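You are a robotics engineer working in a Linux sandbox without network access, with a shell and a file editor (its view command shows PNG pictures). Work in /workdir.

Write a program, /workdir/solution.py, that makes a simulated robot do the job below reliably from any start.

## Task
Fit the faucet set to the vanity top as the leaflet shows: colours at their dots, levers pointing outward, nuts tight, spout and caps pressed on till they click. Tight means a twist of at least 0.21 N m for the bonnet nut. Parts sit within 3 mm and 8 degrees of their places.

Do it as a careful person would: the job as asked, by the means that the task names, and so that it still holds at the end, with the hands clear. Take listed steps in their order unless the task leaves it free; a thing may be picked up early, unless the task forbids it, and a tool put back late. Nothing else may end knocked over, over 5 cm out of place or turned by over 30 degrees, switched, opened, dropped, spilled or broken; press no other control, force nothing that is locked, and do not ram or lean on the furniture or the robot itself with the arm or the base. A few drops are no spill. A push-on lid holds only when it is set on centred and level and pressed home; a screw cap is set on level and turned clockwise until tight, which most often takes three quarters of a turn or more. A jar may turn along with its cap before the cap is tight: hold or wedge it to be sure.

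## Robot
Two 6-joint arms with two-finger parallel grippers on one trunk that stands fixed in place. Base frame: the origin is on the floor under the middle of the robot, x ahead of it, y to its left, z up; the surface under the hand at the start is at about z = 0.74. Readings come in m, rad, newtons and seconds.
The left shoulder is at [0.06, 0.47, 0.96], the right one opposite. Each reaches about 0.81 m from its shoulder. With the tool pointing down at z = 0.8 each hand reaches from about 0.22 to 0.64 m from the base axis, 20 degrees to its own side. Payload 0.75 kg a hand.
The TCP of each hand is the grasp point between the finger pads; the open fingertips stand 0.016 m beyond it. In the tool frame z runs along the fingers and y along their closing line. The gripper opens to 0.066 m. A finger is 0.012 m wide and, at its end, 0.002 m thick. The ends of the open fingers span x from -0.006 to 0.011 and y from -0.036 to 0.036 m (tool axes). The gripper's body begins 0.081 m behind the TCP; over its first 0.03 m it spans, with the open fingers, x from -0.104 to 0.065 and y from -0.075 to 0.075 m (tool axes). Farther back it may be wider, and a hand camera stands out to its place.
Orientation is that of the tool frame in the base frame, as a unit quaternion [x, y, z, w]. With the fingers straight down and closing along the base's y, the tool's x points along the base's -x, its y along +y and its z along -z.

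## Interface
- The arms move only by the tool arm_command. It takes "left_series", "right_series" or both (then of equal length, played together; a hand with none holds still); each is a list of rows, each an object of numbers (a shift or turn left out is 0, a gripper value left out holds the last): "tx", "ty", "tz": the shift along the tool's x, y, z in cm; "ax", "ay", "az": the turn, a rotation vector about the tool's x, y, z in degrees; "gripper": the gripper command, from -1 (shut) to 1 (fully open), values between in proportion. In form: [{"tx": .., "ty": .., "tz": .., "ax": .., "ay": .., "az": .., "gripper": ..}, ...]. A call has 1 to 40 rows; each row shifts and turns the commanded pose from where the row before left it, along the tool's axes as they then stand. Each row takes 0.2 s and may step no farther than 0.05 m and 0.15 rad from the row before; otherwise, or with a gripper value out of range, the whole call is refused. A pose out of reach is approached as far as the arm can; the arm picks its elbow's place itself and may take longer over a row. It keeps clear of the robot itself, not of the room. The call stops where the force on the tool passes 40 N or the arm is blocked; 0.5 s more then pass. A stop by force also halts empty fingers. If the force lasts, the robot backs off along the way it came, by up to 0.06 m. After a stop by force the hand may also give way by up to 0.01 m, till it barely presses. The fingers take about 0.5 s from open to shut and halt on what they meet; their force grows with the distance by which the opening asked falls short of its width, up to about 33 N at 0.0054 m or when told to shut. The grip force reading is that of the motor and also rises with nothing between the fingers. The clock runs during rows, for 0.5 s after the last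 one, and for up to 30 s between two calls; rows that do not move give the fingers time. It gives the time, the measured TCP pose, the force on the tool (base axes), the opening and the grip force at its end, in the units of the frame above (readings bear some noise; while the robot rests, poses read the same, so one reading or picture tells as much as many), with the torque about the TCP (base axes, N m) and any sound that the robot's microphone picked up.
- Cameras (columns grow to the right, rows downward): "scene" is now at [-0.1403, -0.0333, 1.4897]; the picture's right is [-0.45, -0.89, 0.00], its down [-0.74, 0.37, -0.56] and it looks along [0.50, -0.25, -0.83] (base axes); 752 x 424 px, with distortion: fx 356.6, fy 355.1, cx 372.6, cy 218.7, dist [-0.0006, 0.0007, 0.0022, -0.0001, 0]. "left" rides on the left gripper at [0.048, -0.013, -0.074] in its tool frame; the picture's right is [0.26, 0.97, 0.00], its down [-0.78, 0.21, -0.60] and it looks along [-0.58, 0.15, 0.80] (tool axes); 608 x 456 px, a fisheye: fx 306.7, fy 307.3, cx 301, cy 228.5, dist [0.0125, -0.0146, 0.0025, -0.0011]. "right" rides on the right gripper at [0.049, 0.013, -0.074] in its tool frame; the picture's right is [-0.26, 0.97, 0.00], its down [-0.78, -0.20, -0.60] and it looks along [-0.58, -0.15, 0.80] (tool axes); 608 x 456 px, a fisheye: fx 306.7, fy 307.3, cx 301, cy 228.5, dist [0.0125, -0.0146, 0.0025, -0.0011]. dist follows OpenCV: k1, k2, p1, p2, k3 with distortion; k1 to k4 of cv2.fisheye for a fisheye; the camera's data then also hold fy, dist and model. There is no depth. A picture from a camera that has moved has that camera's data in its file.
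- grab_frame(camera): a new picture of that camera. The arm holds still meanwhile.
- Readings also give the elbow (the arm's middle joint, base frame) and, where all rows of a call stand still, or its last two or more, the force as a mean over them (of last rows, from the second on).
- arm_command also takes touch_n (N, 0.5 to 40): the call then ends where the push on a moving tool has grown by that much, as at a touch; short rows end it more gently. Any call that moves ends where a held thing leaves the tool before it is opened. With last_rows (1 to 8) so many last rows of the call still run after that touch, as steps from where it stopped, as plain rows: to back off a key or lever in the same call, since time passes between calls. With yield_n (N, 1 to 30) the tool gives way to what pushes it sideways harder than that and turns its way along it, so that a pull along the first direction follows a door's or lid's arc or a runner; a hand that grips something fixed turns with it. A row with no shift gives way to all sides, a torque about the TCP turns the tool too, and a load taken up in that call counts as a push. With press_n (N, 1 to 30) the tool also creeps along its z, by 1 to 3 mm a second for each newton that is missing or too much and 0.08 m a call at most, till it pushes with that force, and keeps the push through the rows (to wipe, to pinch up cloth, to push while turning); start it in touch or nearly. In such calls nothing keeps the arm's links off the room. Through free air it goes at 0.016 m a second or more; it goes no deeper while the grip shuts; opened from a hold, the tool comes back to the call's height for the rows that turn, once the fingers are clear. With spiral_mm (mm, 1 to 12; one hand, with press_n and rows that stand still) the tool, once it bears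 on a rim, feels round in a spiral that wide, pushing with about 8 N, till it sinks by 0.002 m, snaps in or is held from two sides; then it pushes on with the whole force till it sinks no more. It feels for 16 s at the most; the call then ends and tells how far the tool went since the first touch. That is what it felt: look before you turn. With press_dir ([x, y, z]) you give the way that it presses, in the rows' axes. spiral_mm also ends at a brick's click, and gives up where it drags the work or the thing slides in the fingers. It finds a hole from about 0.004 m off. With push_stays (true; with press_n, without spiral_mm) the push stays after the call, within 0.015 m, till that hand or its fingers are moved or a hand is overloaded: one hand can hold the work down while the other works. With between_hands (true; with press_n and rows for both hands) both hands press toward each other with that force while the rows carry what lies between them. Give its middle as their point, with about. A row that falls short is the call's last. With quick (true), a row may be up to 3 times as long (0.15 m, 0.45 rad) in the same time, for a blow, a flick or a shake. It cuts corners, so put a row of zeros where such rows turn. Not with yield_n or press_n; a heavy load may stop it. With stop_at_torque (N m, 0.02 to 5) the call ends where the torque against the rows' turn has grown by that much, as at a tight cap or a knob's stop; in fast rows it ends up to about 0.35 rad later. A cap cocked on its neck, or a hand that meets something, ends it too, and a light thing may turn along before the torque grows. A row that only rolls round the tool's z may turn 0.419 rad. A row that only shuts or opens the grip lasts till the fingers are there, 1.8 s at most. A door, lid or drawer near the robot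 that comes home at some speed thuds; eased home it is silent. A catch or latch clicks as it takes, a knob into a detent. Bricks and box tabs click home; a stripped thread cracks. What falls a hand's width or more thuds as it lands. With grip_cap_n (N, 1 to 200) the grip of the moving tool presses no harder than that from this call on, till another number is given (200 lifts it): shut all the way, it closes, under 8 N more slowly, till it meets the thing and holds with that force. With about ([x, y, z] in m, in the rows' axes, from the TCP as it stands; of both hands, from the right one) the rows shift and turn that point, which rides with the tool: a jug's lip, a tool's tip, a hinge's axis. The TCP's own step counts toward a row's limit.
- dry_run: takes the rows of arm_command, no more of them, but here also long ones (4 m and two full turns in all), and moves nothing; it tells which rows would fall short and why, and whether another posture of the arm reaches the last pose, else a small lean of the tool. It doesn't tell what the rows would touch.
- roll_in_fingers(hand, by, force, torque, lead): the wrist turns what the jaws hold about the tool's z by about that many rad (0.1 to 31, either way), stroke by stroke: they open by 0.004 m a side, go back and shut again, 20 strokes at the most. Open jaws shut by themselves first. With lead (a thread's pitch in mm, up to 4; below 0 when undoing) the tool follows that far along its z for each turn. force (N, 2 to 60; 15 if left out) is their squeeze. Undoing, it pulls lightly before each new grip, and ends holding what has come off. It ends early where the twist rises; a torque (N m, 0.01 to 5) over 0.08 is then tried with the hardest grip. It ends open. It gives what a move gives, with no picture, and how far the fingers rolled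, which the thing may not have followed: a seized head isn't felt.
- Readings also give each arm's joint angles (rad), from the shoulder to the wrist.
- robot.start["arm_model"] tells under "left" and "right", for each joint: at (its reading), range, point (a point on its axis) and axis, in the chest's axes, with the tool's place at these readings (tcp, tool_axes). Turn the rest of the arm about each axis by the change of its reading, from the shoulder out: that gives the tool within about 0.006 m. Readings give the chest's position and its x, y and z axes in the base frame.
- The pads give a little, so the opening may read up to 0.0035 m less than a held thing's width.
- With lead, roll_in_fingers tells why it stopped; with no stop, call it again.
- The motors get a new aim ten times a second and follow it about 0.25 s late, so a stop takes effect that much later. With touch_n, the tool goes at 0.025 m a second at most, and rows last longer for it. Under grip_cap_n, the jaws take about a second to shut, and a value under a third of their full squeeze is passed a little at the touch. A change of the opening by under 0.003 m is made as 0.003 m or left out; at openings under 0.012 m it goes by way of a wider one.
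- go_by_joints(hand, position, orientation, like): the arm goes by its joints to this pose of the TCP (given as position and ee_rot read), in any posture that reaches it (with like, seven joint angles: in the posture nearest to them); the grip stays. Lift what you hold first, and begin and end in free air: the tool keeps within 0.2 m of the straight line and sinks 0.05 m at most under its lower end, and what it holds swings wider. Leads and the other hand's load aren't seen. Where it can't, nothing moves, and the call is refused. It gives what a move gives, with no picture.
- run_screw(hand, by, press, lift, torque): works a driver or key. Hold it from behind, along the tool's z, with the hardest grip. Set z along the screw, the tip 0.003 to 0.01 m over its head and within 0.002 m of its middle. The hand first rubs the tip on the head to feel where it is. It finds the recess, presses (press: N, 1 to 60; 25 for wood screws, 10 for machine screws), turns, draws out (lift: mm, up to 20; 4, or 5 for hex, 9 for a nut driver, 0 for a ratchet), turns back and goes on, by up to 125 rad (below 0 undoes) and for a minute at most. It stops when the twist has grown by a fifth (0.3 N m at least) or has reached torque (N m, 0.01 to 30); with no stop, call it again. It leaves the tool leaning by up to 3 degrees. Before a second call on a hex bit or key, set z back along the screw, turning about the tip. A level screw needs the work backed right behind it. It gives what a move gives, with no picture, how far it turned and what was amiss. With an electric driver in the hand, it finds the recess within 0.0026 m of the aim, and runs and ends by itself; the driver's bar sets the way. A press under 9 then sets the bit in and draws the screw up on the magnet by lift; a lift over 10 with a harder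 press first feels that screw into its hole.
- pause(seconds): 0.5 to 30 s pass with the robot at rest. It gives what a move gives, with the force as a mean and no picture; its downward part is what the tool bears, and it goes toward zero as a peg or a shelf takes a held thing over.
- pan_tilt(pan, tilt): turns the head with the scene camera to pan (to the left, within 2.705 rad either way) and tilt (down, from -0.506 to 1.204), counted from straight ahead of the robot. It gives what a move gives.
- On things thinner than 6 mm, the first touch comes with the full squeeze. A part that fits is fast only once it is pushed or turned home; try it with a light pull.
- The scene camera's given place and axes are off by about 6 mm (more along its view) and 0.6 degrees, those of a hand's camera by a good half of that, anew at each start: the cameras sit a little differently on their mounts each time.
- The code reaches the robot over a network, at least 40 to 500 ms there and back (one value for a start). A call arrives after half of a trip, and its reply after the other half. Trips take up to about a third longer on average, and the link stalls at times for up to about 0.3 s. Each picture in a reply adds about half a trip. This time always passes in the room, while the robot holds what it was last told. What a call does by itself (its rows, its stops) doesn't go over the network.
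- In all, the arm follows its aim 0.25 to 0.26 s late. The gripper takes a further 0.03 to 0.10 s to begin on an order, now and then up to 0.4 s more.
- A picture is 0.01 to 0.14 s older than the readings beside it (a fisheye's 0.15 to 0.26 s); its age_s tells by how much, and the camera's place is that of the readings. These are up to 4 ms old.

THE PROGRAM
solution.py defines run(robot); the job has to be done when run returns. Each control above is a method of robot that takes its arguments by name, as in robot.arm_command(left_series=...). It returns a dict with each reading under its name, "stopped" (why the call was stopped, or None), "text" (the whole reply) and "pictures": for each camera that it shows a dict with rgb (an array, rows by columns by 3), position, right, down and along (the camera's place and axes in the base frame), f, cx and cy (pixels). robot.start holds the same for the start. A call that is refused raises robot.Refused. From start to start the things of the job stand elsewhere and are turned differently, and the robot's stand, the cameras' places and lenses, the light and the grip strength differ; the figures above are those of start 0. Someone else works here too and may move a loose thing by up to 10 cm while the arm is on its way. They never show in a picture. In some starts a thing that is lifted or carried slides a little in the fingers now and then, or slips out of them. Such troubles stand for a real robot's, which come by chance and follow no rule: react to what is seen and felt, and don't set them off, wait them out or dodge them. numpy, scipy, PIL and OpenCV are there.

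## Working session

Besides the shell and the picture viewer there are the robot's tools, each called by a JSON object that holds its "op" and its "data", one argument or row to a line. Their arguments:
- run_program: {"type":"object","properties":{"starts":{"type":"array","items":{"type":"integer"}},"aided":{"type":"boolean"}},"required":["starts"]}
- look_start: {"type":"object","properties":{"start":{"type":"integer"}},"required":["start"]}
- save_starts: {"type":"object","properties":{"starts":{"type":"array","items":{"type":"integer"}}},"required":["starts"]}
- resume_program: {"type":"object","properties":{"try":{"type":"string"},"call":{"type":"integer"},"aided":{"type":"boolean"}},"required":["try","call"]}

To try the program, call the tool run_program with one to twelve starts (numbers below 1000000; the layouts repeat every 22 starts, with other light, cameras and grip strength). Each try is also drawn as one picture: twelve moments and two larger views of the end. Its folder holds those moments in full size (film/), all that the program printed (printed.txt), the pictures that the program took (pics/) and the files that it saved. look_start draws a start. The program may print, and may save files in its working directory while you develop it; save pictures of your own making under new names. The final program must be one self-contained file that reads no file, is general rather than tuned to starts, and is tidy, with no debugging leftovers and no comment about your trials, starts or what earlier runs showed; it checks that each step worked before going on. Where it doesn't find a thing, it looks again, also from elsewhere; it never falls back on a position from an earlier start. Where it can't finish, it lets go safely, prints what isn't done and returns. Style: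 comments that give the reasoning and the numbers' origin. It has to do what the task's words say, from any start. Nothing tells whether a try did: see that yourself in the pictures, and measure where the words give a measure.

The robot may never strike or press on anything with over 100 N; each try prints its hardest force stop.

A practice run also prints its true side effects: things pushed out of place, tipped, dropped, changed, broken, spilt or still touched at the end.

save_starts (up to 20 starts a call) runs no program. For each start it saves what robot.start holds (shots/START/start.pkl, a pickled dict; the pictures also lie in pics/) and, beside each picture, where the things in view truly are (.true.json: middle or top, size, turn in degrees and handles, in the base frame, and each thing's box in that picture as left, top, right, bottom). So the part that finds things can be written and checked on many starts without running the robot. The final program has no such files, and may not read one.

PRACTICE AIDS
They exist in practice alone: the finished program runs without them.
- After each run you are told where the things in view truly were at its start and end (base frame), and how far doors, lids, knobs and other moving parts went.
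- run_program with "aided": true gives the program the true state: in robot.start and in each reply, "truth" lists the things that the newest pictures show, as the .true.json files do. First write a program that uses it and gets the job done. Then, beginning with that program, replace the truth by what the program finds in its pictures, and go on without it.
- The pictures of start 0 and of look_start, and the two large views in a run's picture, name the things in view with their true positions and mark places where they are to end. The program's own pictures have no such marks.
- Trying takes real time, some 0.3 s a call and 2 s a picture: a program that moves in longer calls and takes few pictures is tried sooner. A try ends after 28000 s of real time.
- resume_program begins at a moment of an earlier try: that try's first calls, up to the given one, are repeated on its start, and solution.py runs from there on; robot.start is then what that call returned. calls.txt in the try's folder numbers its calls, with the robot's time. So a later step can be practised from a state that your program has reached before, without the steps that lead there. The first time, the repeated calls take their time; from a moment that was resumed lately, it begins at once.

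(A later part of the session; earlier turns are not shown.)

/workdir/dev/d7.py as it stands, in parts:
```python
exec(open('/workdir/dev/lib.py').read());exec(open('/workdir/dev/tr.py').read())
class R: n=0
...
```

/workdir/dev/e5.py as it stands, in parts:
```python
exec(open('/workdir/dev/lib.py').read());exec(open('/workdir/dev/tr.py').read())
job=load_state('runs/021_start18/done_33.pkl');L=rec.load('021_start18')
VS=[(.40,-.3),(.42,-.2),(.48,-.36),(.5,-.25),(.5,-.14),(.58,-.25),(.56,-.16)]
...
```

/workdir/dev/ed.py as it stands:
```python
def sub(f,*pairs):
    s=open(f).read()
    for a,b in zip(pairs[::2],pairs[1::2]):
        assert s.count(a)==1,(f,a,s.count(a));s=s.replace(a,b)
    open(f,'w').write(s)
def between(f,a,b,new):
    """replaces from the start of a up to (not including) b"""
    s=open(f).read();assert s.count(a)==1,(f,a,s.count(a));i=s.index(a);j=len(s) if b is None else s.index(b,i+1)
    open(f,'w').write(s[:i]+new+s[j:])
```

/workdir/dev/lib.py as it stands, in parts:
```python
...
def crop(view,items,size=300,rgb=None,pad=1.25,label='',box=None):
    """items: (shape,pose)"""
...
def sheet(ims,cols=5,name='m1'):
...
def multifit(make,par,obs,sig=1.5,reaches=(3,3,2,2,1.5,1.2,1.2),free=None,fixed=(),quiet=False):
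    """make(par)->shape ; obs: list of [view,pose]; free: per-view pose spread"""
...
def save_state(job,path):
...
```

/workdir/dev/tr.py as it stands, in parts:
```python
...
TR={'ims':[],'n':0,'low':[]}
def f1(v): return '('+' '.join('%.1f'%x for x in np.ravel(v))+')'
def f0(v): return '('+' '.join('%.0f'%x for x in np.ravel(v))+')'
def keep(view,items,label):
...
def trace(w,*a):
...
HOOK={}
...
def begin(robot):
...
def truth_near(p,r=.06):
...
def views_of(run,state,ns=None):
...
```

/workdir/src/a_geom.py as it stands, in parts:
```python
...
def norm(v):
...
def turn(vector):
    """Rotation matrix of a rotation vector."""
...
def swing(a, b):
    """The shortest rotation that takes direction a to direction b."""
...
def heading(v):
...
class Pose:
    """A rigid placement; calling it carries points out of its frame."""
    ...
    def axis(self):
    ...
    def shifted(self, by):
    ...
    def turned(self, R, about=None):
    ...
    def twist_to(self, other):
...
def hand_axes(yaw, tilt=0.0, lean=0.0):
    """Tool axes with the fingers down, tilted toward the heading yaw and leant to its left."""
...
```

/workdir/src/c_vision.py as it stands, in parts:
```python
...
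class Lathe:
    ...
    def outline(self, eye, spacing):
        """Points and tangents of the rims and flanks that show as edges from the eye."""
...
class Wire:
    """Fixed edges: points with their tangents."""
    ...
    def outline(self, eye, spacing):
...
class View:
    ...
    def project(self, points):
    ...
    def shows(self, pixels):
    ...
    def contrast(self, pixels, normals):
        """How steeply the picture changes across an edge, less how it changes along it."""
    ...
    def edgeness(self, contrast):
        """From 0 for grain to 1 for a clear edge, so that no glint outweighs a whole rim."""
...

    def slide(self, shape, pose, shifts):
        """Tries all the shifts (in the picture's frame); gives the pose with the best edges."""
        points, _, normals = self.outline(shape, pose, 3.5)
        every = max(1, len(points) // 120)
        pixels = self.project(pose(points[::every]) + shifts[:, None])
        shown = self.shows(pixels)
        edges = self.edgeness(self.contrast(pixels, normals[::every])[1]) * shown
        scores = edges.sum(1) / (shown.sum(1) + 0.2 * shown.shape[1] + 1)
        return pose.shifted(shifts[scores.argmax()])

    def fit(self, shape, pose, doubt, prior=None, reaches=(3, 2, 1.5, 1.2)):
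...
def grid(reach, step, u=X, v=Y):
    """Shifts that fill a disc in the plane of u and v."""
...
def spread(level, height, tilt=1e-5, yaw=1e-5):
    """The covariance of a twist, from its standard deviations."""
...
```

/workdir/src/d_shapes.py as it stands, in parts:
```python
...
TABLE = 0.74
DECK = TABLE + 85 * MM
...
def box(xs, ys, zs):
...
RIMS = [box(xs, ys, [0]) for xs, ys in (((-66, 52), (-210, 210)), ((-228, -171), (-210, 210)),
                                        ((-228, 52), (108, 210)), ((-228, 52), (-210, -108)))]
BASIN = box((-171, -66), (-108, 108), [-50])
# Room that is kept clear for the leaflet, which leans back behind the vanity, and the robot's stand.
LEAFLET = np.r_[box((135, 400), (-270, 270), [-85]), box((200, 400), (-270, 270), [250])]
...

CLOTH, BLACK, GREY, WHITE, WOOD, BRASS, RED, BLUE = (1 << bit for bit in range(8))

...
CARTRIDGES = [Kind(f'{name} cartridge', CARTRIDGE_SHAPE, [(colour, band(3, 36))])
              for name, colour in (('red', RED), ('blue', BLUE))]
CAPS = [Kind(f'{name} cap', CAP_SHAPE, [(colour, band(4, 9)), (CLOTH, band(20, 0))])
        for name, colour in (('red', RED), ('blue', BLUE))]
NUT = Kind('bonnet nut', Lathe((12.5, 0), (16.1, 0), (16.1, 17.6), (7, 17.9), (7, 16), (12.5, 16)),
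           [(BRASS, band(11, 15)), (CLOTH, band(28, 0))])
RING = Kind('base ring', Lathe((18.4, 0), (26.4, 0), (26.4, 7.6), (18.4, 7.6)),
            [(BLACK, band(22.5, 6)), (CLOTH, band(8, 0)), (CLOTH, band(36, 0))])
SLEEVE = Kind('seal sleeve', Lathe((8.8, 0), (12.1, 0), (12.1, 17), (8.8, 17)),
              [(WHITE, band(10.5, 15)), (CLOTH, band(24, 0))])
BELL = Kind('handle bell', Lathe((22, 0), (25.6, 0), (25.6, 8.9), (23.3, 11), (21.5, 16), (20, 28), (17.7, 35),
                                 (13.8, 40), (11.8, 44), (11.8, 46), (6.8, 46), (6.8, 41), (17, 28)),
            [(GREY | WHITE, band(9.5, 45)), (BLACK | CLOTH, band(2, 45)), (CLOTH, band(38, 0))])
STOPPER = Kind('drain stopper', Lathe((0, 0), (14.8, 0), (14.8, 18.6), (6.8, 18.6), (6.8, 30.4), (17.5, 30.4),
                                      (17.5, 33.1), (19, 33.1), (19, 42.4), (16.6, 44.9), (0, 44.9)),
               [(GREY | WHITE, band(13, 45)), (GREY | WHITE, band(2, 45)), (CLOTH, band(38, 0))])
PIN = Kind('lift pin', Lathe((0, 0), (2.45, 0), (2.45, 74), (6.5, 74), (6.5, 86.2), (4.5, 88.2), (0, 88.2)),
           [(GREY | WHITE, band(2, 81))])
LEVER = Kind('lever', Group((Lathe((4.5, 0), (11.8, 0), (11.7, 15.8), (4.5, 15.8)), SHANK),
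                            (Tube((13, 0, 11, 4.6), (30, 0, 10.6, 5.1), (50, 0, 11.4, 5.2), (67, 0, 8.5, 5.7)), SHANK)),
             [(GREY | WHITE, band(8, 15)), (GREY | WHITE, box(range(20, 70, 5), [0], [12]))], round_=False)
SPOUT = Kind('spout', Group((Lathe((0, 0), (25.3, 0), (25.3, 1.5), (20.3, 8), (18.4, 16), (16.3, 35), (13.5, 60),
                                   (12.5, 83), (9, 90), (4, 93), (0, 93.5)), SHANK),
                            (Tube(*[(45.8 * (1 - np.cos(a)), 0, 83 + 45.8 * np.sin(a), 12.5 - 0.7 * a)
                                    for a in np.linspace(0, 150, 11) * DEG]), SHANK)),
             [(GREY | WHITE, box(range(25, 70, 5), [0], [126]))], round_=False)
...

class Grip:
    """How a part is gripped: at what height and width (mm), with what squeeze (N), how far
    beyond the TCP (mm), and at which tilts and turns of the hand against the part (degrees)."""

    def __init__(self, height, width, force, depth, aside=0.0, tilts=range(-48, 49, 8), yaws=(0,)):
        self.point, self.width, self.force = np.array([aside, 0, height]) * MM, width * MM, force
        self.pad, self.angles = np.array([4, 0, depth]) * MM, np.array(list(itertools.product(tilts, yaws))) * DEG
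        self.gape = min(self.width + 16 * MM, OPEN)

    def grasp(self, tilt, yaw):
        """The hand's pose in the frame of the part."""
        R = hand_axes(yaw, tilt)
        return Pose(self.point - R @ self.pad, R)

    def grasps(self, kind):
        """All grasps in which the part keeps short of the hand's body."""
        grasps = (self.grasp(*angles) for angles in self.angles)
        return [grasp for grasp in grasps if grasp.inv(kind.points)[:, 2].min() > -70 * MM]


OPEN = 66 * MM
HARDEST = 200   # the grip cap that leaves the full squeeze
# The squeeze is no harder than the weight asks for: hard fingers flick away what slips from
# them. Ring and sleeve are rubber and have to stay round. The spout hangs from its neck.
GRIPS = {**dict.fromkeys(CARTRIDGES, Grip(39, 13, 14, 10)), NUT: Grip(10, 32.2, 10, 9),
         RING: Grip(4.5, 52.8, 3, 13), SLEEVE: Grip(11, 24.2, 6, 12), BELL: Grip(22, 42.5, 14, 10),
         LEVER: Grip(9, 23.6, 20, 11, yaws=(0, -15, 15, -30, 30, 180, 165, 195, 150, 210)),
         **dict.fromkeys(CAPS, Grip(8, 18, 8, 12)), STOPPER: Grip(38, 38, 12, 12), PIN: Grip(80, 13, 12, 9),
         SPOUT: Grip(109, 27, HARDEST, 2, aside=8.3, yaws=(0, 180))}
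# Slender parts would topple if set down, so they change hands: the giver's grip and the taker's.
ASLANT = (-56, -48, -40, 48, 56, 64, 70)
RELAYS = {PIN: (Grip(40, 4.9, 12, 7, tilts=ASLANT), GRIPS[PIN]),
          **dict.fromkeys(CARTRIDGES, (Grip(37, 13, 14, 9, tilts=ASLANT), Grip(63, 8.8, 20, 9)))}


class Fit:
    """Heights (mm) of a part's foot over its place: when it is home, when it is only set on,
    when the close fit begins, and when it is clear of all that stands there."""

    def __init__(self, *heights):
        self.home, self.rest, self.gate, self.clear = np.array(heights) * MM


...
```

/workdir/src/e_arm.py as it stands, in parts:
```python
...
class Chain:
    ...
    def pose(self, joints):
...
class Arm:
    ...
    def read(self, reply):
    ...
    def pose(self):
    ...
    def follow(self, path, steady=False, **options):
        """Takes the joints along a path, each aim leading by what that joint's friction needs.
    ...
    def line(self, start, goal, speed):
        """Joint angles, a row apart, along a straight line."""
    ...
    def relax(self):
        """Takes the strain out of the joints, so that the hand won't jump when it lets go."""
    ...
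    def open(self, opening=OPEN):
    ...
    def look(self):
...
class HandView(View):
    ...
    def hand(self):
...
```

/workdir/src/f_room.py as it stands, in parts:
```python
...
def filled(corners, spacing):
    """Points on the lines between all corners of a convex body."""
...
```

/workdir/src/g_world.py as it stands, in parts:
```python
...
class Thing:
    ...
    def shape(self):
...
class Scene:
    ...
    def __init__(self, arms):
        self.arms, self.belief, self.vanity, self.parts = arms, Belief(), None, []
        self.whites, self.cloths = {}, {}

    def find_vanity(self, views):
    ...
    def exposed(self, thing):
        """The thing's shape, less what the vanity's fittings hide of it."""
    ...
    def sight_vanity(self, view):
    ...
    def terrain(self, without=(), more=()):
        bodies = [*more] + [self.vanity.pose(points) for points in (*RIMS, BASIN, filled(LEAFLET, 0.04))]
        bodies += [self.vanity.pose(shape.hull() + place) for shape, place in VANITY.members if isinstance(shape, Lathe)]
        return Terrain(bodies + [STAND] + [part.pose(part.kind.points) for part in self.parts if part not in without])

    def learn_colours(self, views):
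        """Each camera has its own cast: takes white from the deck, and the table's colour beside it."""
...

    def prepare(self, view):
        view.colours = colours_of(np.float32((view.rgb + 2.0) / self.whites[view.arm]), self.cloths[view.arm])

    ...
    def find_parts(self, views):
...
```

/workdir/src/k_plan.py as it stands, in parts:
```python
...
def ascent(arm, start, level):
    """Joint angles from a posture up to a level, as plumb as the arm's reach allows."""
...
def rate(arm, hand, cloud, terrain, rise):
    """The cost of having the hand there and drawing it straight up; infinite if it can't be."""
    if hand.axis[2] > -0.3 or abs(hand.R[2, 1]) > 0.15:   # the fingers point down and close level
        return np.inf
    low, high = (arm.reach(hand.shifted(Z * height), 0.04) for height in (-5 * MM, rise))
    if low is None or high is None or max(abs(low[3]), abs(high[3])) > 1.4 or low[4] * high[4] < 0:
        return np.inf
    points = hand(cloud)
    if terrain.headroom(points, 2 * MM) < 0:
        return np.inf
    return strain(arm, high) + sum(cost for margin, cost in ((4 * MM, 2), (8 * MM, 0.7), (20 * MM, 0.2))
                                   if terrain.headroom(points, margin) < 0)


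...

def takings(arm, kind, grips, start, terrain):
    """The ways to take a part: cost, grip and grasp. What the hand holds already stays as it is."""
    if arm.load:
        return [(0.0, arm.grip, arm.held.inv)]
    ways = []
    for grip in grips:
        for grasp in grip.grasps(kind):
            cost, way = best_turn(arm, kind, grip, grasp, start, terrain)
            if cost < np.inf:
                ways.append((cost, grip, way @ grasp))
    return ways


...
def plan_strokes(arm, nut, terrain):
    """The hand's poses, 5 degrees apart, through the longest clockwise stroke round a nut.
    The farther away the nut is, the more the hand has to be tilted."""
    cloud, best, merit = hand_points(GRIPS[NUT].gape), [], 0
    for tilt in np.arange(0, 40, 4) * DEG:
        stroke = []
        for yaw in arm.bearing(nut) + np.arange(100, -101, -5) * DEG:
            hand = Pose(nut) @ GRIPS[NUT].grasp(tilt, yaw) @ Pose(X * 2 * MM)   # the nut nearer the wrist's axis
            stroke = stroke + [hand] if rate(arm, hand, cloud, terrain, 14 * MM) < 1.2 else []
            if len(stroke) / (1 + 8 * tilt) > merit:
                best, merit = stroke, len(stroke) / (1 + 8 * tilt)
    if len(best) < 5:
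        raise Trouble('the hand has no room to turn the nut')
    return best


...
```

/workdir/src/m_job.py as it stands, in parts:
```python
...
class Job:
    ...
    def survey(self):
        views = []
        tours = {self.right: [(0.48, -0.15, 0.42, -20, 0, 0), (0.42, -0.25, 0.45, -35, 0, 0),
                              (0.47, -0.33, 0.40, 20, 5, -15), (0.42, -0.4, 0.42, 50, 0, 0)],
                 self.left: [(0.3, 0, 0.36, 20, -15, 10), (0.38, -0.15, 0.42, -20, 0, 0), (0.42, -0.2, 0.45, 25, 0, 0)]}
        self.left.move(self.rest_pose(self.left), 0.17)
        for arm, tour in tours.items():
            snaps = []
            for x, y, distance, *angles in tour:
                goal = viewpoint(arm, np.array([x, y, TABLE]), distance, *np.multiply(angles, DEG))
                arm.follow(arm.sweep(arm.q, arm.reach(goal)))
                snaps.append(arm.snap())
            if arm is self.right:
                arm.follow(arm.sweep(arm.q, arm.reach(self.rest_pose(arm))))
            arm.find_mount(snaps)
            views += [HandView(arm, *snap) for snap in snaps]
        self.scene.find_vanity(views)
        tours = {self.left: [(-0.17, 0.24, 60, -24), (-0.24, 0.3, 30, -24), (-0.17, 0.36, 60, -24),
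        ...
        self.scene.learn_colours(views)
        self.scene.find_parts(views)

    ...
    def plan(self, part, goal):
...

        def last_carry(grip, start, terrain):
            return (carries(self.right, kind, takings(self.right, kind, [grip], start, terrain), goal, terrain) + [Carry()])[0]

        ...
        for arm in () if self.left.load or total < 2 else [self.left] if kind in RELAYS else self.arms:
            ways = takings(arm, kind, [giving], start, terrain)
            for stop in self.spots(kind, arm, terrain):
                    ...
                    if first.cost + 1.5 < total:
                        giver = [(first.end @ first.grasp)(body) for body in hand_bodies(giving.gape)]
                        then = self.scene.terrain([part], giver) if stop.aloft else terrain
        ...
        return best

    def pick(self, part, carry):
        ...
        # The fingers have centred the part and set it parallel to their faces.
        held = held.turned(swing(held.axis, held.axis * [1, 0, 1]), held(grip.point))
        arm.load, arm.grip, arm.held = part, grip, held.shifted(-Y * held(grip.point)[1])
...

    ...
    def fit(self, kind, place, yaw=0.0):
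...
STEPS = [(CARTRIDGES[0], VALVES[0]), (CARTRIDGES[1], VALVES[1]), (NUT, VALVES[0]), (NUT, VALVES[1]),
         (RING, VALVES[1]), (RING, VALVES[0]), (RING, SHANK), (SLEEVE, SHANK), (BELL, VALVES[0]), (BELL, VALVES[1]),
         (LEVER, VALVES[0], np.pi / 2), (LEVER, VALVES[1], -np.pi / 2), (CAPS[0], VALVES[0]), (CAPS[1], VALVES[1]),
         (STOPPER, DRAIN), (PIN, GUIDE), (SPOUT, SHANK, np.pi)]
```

View /workdir/pics/m1.png

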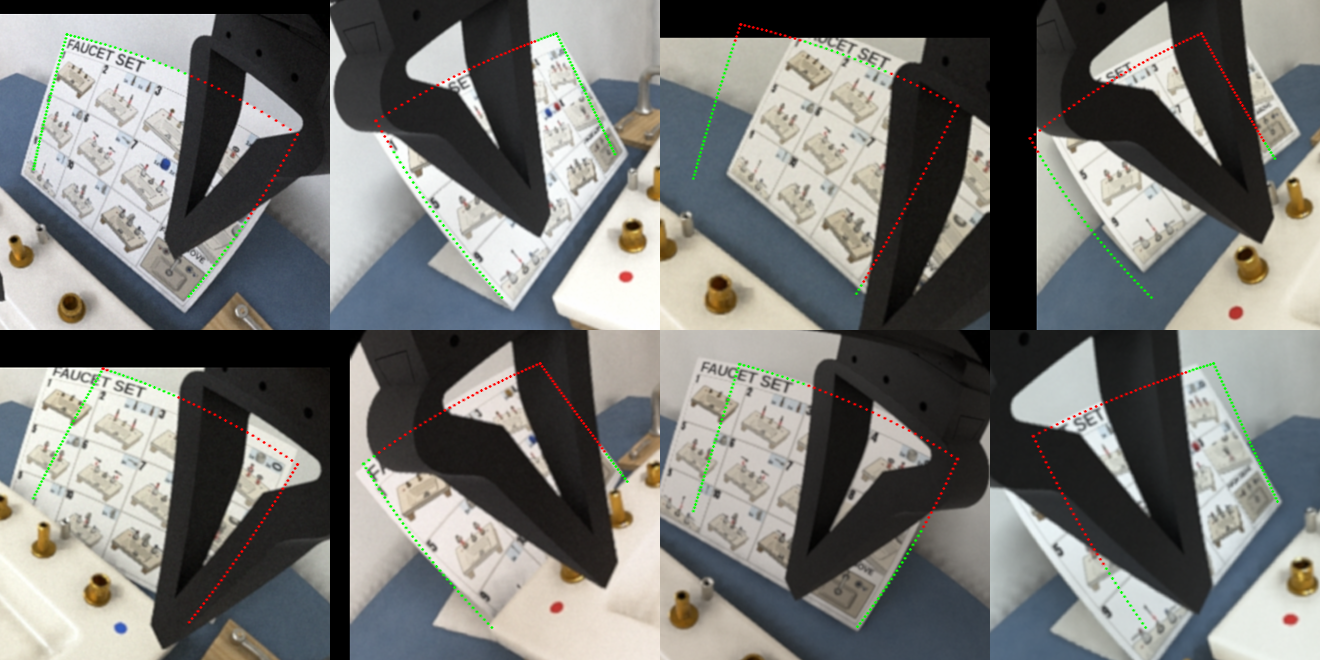

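```bash
cd /workdir && cat > dev/e4.py <<'E'
exec(open('/workdir/dev/lib.py').read());exec(open('/workdir/dev/tr.py').read())
ims=[]
def mk(p):
    c=np.array([(p['xb'],p['y']+p['w'],p['zb']),(p['xt'],p['y']+p['w'],p['zt']),(p['xt'],p['y']-p['w'],p['zt']),(p['xb'],p['y']-p['w'],p['zb'])])*MM
    return Wire(*[line(a,b,30) for a,b in zip(c,np.roll(c,1,0))])
def sc(v,shape,pose,shifts):
    points,_,normals=v.outline(shape,pose);px=v.project(pose(points)+shifts[:,None]);sh=v.shows(px)
    return (v.edgeness(v.contrast(px,normals)[1])*sh).sum(1),sh.sum(1)
for r in ('021_start0','021_start1','021_start4','021_start18'):
    job,V=views_of(r,'done_33');p=dict(xb=150,xt=276,zt=182,y=0,w=200,zb=-83);S=grid(.11,.004);res=[];t=time.time()
    for yaw in range(-12,13,2):
        P=job.scene.vanity.pose@Pose().turned(turn(Z*yaw*DEG),X*.2);a,b=np.sum([sc(v,mk(p),P,S) for v in list(V.values())[:7]],0);s=a/(b+50);res.append((s.max(),yaw,f0(S[s.argmax()]*1000),P.shifted(S[s.argmax()])))
    res.sort(reverse=True);print(r,time.time()-t,job.scene.vanity.pose.p,[(round(x[0],2),*x[1:3]) for x in res[:4]]);P=res[0][3]
    p=multifit(mk,p,[[v,P] for v in V.values()],sig=10,reaches=(5,4,3,2,2))
    ims+=[crop(V[n],[(mk(p),P)],330) for n in (9,14)]
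sheet(ims,4)
E
python3 dev/e4.py
```

```text
021_start0 8.102460145950317 [ 0.42 -0.3   0.83] [(np.float64(0.63), 0, '(-16 4 0)'), (np.float64(0.56), -2, '(-16 4 0)'), (np.float64(0.51), 2, '(-16 -4 -0)'), (np.float64(0.49), 4, '(-12 -12 -0)')]
13 views, mad 0.44 xb=146.28(0.22) xt=281.13(0.48) zt=184.04(0.22) y=-0.60(0.15) w=203.15(0.14) zb=-79.54(0.35)
021_start1 7.088690519332886 [ 0.52 -0.2   0.83] [(np.float64(0.7), -8, '(56 -72 0)'), (np.float64(0.68), -6, '(56 -72 0)'), (np.float64(0.67), -10, '(56 -60 0)'), (np.float64(0.61), -12, '(56 -56 0)')]
14 views, mad 0.51 xb=146.33(0.35) xt=282.07(0.70) zt=182.85(0.27) y=-0.09(0.16) w=204.06(0.15) zb=-80.53(0.37)
021_start4 7.194749116897583 [ 0.57 -0.26  0.83] [(np.float64(0.45), 12, '(-36 -4 -0)'), (np.float64(0.43), 10, '(-36 -4 -0)'), (np.float64(0.38), 8, '(-32 -4 -0)'), (np.float64(0.35), 6, '(-40 4 0)')]
13 views, mad 0.65 xb=141.96(0.34) xt=283.35(0.53) zt=180.38(0.22) y=-1.35(0.20) w=203.04(0.18) zb=-74.90(0.50)
021_start18 7.768893718719482 [ 0.48 -0.35  0.82] [(np.float64(0.68), 6, '(16 40 0)'), (np.float64(0.63), 4, '(16 48 0)'), (np.float64(0.63), 8, '(16 40 0)'), (np.float64(0.58), 2, '(24 44 0)')]
13 views, mad 0.57 xb=144.38(0.25) xt=284.99(0.48) zt=182.32(0.24) y=-0.38(0.16) w=202.43(0.14) zb=-77.90(0.33)
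```

View /workdir/pics/m1.png

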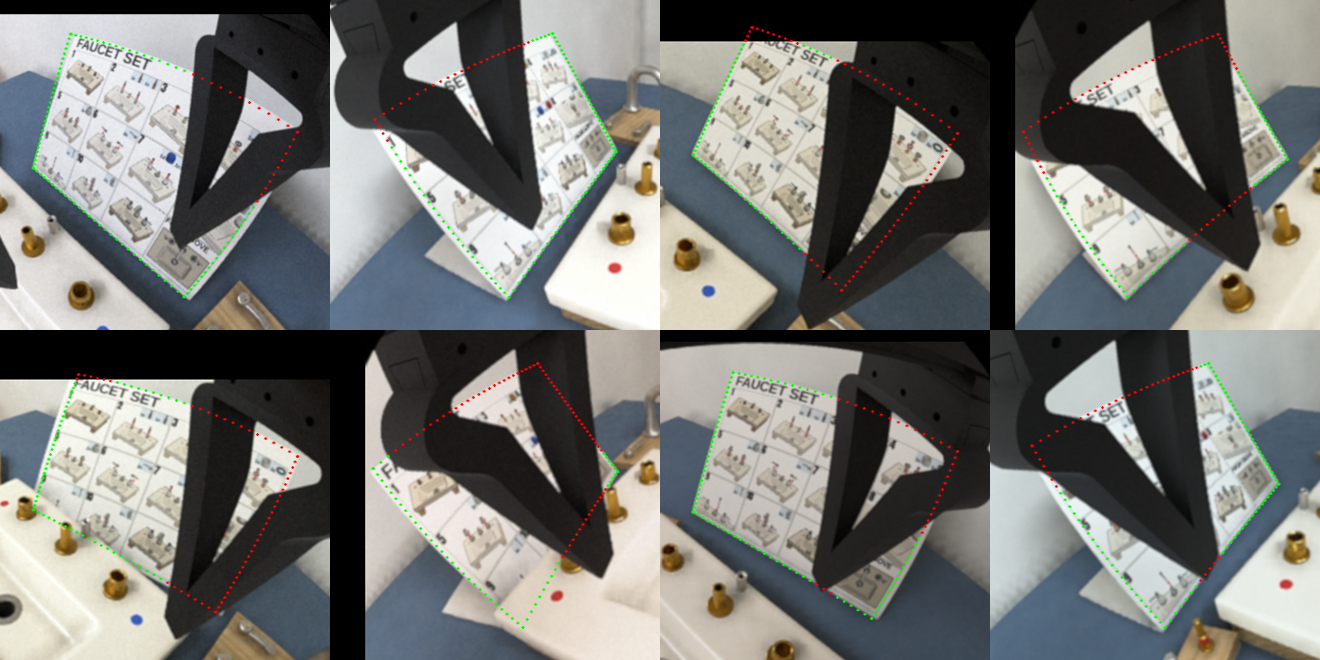

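```bash
cd /workdir && python3 - <<'E'
import sys;sys.path.insert(0,'/workdir/dev')
from ed import *
between('src/d_shapes.py','# Room that is kept clear','CLOTH, BLACK','''# The leaflet is an A3 sheet that leans back on a prop. The robot's stand overhangs the table.
SHEET = np.array([(-66, 208, 2), (66, 208, 268), (66, -208, 268), (-66, -208, 2)]) * MM
LEAFLET = np.r_[box((-85, 100), (-220, 220), [0]), box((50, 80), (-220, 220), [280])]
STAND = box((-300, 178), (-625, 625), (740, 860))

''')
sub('src/c_vision.py','''    def slide(self, shape, pose, shifts):
        """Tries all the shifts (in the picture's frame); gives the pose with the best edges."""
''','''    def tally(self, shape, pose, shifts):
        """For each shift of the shape, how many points of its outline lie on edges, and out of how many."""
''','''        scores = edges.sum(1) / (shown.sum(1) + 0.2 * shown.shape[1] + 1)
        return pose.shifted(shifts[scores.argmax()])
''','''        return edges.sum(1), shown.sum(1) + 0.2 * shown.shape[1] + 1

    def slide(self, shape, pose, shifts):
        return pose.shifted(shifts[np.divide(*self.tally(shape, pose, shifts)).argmax()])
''')
sub('src/g_world.py','''(*RIMS, BASIN, filled(LEAFLET, 0.04))]''','''(*RIMS, BASIN)]''','''bodies + [STAND] + [''','''bodies + self.furniture + [''',
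'''        self.whites, self.cloths = {}, {}
''','''        self.furniture, self.whites, self.cloths = [STAND], {}, {}
''','''    def prepare(self, view):''','''    def find_leaflet(self, views):
        """The leaflet stands behind the vanity, where the hands have to keep clear of it."""
        edges, shifts, found = Wire(*map(line, SHEET, np.roll(SHEET, 1, 0), [12] * 4)), grid(0.13, 5 * MM), []
        for yaw in np.arange(-24, 25, 3) * DEG:
            pose = self.vanity.pose @ Pose((0.22, 0, TABLE - DECK), turn(Z * yaw))
            scores = np.divide(*np.sum([view.tally(edges, pose, shifts) for view in views], 0))
            found.append((scores.max(), pose.shifted(shifts[scores.argmax()])))
        score, pose = max(found, key=lambda pair: pair[0])
        trace('leaflet', score * 100, self.vanity.pose.inv(pose.p) * 1000, heading(pose.R[:, 0]) / DEG)
        self.furniture.append(pose(filled(LEAFLET, 0.03)))

    def prepare(self, view):''')
sub('src/m_job.py','''        self.scene.find_parts(views)''','''        self.scene.find_leaflet(views[:7])
        self.scene.find_parts(views)''')
E
cat > dev/e4.py <<'E'
exec(open('/workdir/dev/lib.py').read());exec(open('/workdir/dev/tr.py').read())
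class R: n=0
TR['r']=R
for r in ('021_start0','021_start1','021_start4','021_start18'):
    job,V=views_of(r,'done_33');V=list(V.values());job.scene.furniture=[STAND];job.scene.learn_colours(V);t=time.time();job.scene.find_leaflet(V[:7]);print(time.time()-t);save_state(job,'dev/job_%s.pkl'%r)
E
python3 dev/e4.py;  python3 dev/d7.py dev/job_021_start{0,4}.pkl | grep -E 'lever|inf' | cut -c7-
cat > solution.py <<'E'
exec(open('/workdir/dev/lib.py').read());exec(open('/workdir/dev/tr.py').read())
def done(job,part,end):
    a=job.right;a.open();v=a.look();job.scene.sight_vanity(v);sh=job.scene.exposed(part);m=v.fit(sh,end,spread(.0015,.002,.05,1e-5 if part.kind.round else .1),reaches=(5,3,2,1.5,1.2));print('  done %.2f'%m.score,f1((m.pose.p-end.p)*1000),f1(end.twist_to(m.pose)[3:]/DEG),truth_near(end.p));keep(v,[(sh,m.pose)],'done')
    save_state(job,'done_%d.pkl'%TR['r'].n)
HOOK.update(down=lambda *a:0,done=done)
def run(robot):
    robot,st=begin(robot)
    try:
        job=Job(robot);job.survey();TR['go']=1;print(len(job.scene.parts),'parts',job.scene.vanity.pose.p);save_state(job,'done_%d.pkl'%robot.n);bad=[]
        for step in STEPS:
            if any(norm(step[1]-b)<.001 for b in bad): continue
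            try: job.fit(*step)
            except (Trouble,ValueError) as e:
                trace('FAIL',e);bad.append(step[1])
                for a in job.arms:
                    if a.load: job.scene.parts.remove(a.load);a.load=None
                    if a.pose.p[2]<1.02: a.relax();a.open(a.opening+.02);a.follow(ascent(a,a.q,1.03));a.open();a.look()
    except Exception: trace('fail');traceback.print_exc(limit=-2,file=sys.stdout)
E
```

```text
0   leaflet (54.5) (200.0 0.0 -85.0) (0.0)
3.55871844291687
0   leaflet (61.2) (275.3 -69.8 -85.0) (-9.2)
3.4332714080810547
0   leaflet (45.8) (170.0 -5.3 -85.0) (14.6)
3.4008660316467285
0   leaflet (57.8) (235.1 40.0 -85.0) (6.1)
3.2070648670196533
 bonnet nut (204 -527 740) cost (inf) t1 
 lever (526 -570 758) cost (0.4) t3 right tilt 0 q (-0.2 0.7 1.5 -0.0 0.9 2.0) (0.7 0.4 1.5 -0.0 1.2 -0.4) to (422 -198 879)
 lever (606 -580 758) cost (1.4) t3 right tilt 24 q (-0.3 0.9 1.1 0.4 1.1 -1.7) (-0.0 0.1 2.1 0.5 0.9 -1.6) to (422 -401 879)
 lever (641 -534 758) cost (2.1) t18 right tilt -24 q (0.0 1.1 0.8 -0.4 1.2 -1.5) (0.4 0.8 0.8 0.5 1.3 1.9) to (573 -155 879)
 lever (721 -529 759) cost (inf) t18 
 was found to carry the lever
```

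```bash
cd /workdir && python3 - <<'E'
import sys;sys.path.insert(0,'/workdir/dev')
from ed import *
between('src/d_shapes.py','class Grip:','class Fit:','''class Grip:
    """How a round stretch of a part is gripped: at what height and width (mm), with what squeeze
    (N), how far beyond the TCP (mm), and at which angles of the hand to the part (degrees)."""

    def __init__(self, height, width, force, depth, aside=0.0, axis=Z, play=16,
                 yaws=(0,), tilts=range(-48, 49, 8), leans=(0,)):
        self.point, self.axis, self.width, self.force = np.array([aside, 0, height]) * MM, axis, width * MM, force
        self.pad, self.gape = np.array([4, 0, depth]) * MM, min((width + play) * MM, OPEN)
        self.angles = np.array(list(itertools.product(yaws, tilts, leans))) * DEG

    def grasp(self, *angles):
        """The hand's pose in the frame of the part."""
        R = hand_axes(*angles)
        return Pose(self.point - R @ self.pad, R)

    def grasps(self, kind):
        """All grasps in which the part keeps short of the hand's body."""
        grasps = (self.grasp(*angles) for angles in self.angles)
        return [grasp for grasp in grasps if grasp.inv(kind.points)[:, 2].min() > -70 * MM]


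OPEN = 66 * MM
HARDEST = 200   # the grip cap that leaves the full squeeze
# The squeeze is no harder than the weight asks for: hard fingers flick away what slips from
# them. Ring and sleeve are rubber and have to stay round. The spout hangs from its neck.
NUT_GRIP = Grip(10, 32.2, 10, 9)
GRIPS = {**dict.fromkeys(CARTRIDGES, [Grip(39, 13, 14, 10)]), NUT: [NUT_GRIP],
         RING: [Grip(4.5, 52.8, 3, 13)], SLEEVE: [Grip(11, 24.2, 6, 12)], BELL: [Grip(22, 42.5, 14, 10)],
         LEVER: [Grip(9, 23.6, 20, 11, yaws=(0, -15, 15, -30, 30, 180, 165, 195, 150, 210)),
                 Grip(10.7, 10, 25, 12, aside=26, axis=X, play=11, yaws=(0, 180), tilts=(-16, 0, 16),
                      leans=(-28, -20, 20, 28))],
         **dict.fromkeys(CAPS, [Grip(8, 18, 8, 12)]), STOPPER: [Grip(38, 38, 12, 12)], PIN: [Grip(80, 13, 12, 9)],
         SPOUT: [Grip(109, 27, HARDEST, 2, aside=8.3, yaws=(0, 180))]}
# Slender parts would topple if set down, so they change hands: the giver's grips and the taker's.
ASLANT = (-56, -48, -40, 48, 56, 64, 70)
RELAYS = {PIN: ([Grip(40, 4.9, 12, 7, tilts=ASLANT)], GRIPS[PIN]),
          **dict.fromkeys(CARTRIDGES, ([Grip(37, 13, 14, 9, tilts=ASLANT)], [Grip(63, 8.8, 20, 9)]))}


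''')
sub('src/k_plan.py','''    if hand.axis[2] > -0.3 or abs(hand.R[2, 1]) > 0.15:   # the fingers point down and close level''','''    if hand.axis[2] > -0.3 or abs(hand.R[2, 1]) > 0.5:   # the fingers point down and close about level''',
'GRIPS[NUT].grasp(tilt, yaw)','NUT_GRIP.grasp(yaw, tilt)','GRIPS[NUT].gape','NUT_GRIP.gape')
s=open('src/m_job.py').read().replace('GRIPS[NUT].','NUT_GRIP.');open('src/m_job.py','w').write(s)
sub('src/m_job.py','last_carry(grip, start','last_carry(grips, start','[grip], start','grips, start','[giving], start','giving, start','giving.gape','first.grip.gape',
'swing(held.axis, held.axis * [1, 0, 1])','swing(held.R @ grip.axis, held.R @ grip.axis * [1, 0, 1])')
E
python3 dev/d7.py dev/job_021_start4.pkl | grep -E 'lever|inf' | cut -c7-
```

```text
 lever (641 -534 758) cost (2.1) t10 right tilt -24 q (0.0 1.1 0.8 -0.4 1.2 -1.5) (0.4 0.8 0.8 0.5 1.3 1.9) to (573 -155 879)
 lever (721 -529 759) cost (1.4) t10 right tilt 0 q (-0.2 1.1 0.9 0.2 0.7 -1.9) (0.2 0.4 1.7 -0.1 0.6 -1.2) to (572 -358 879)
```

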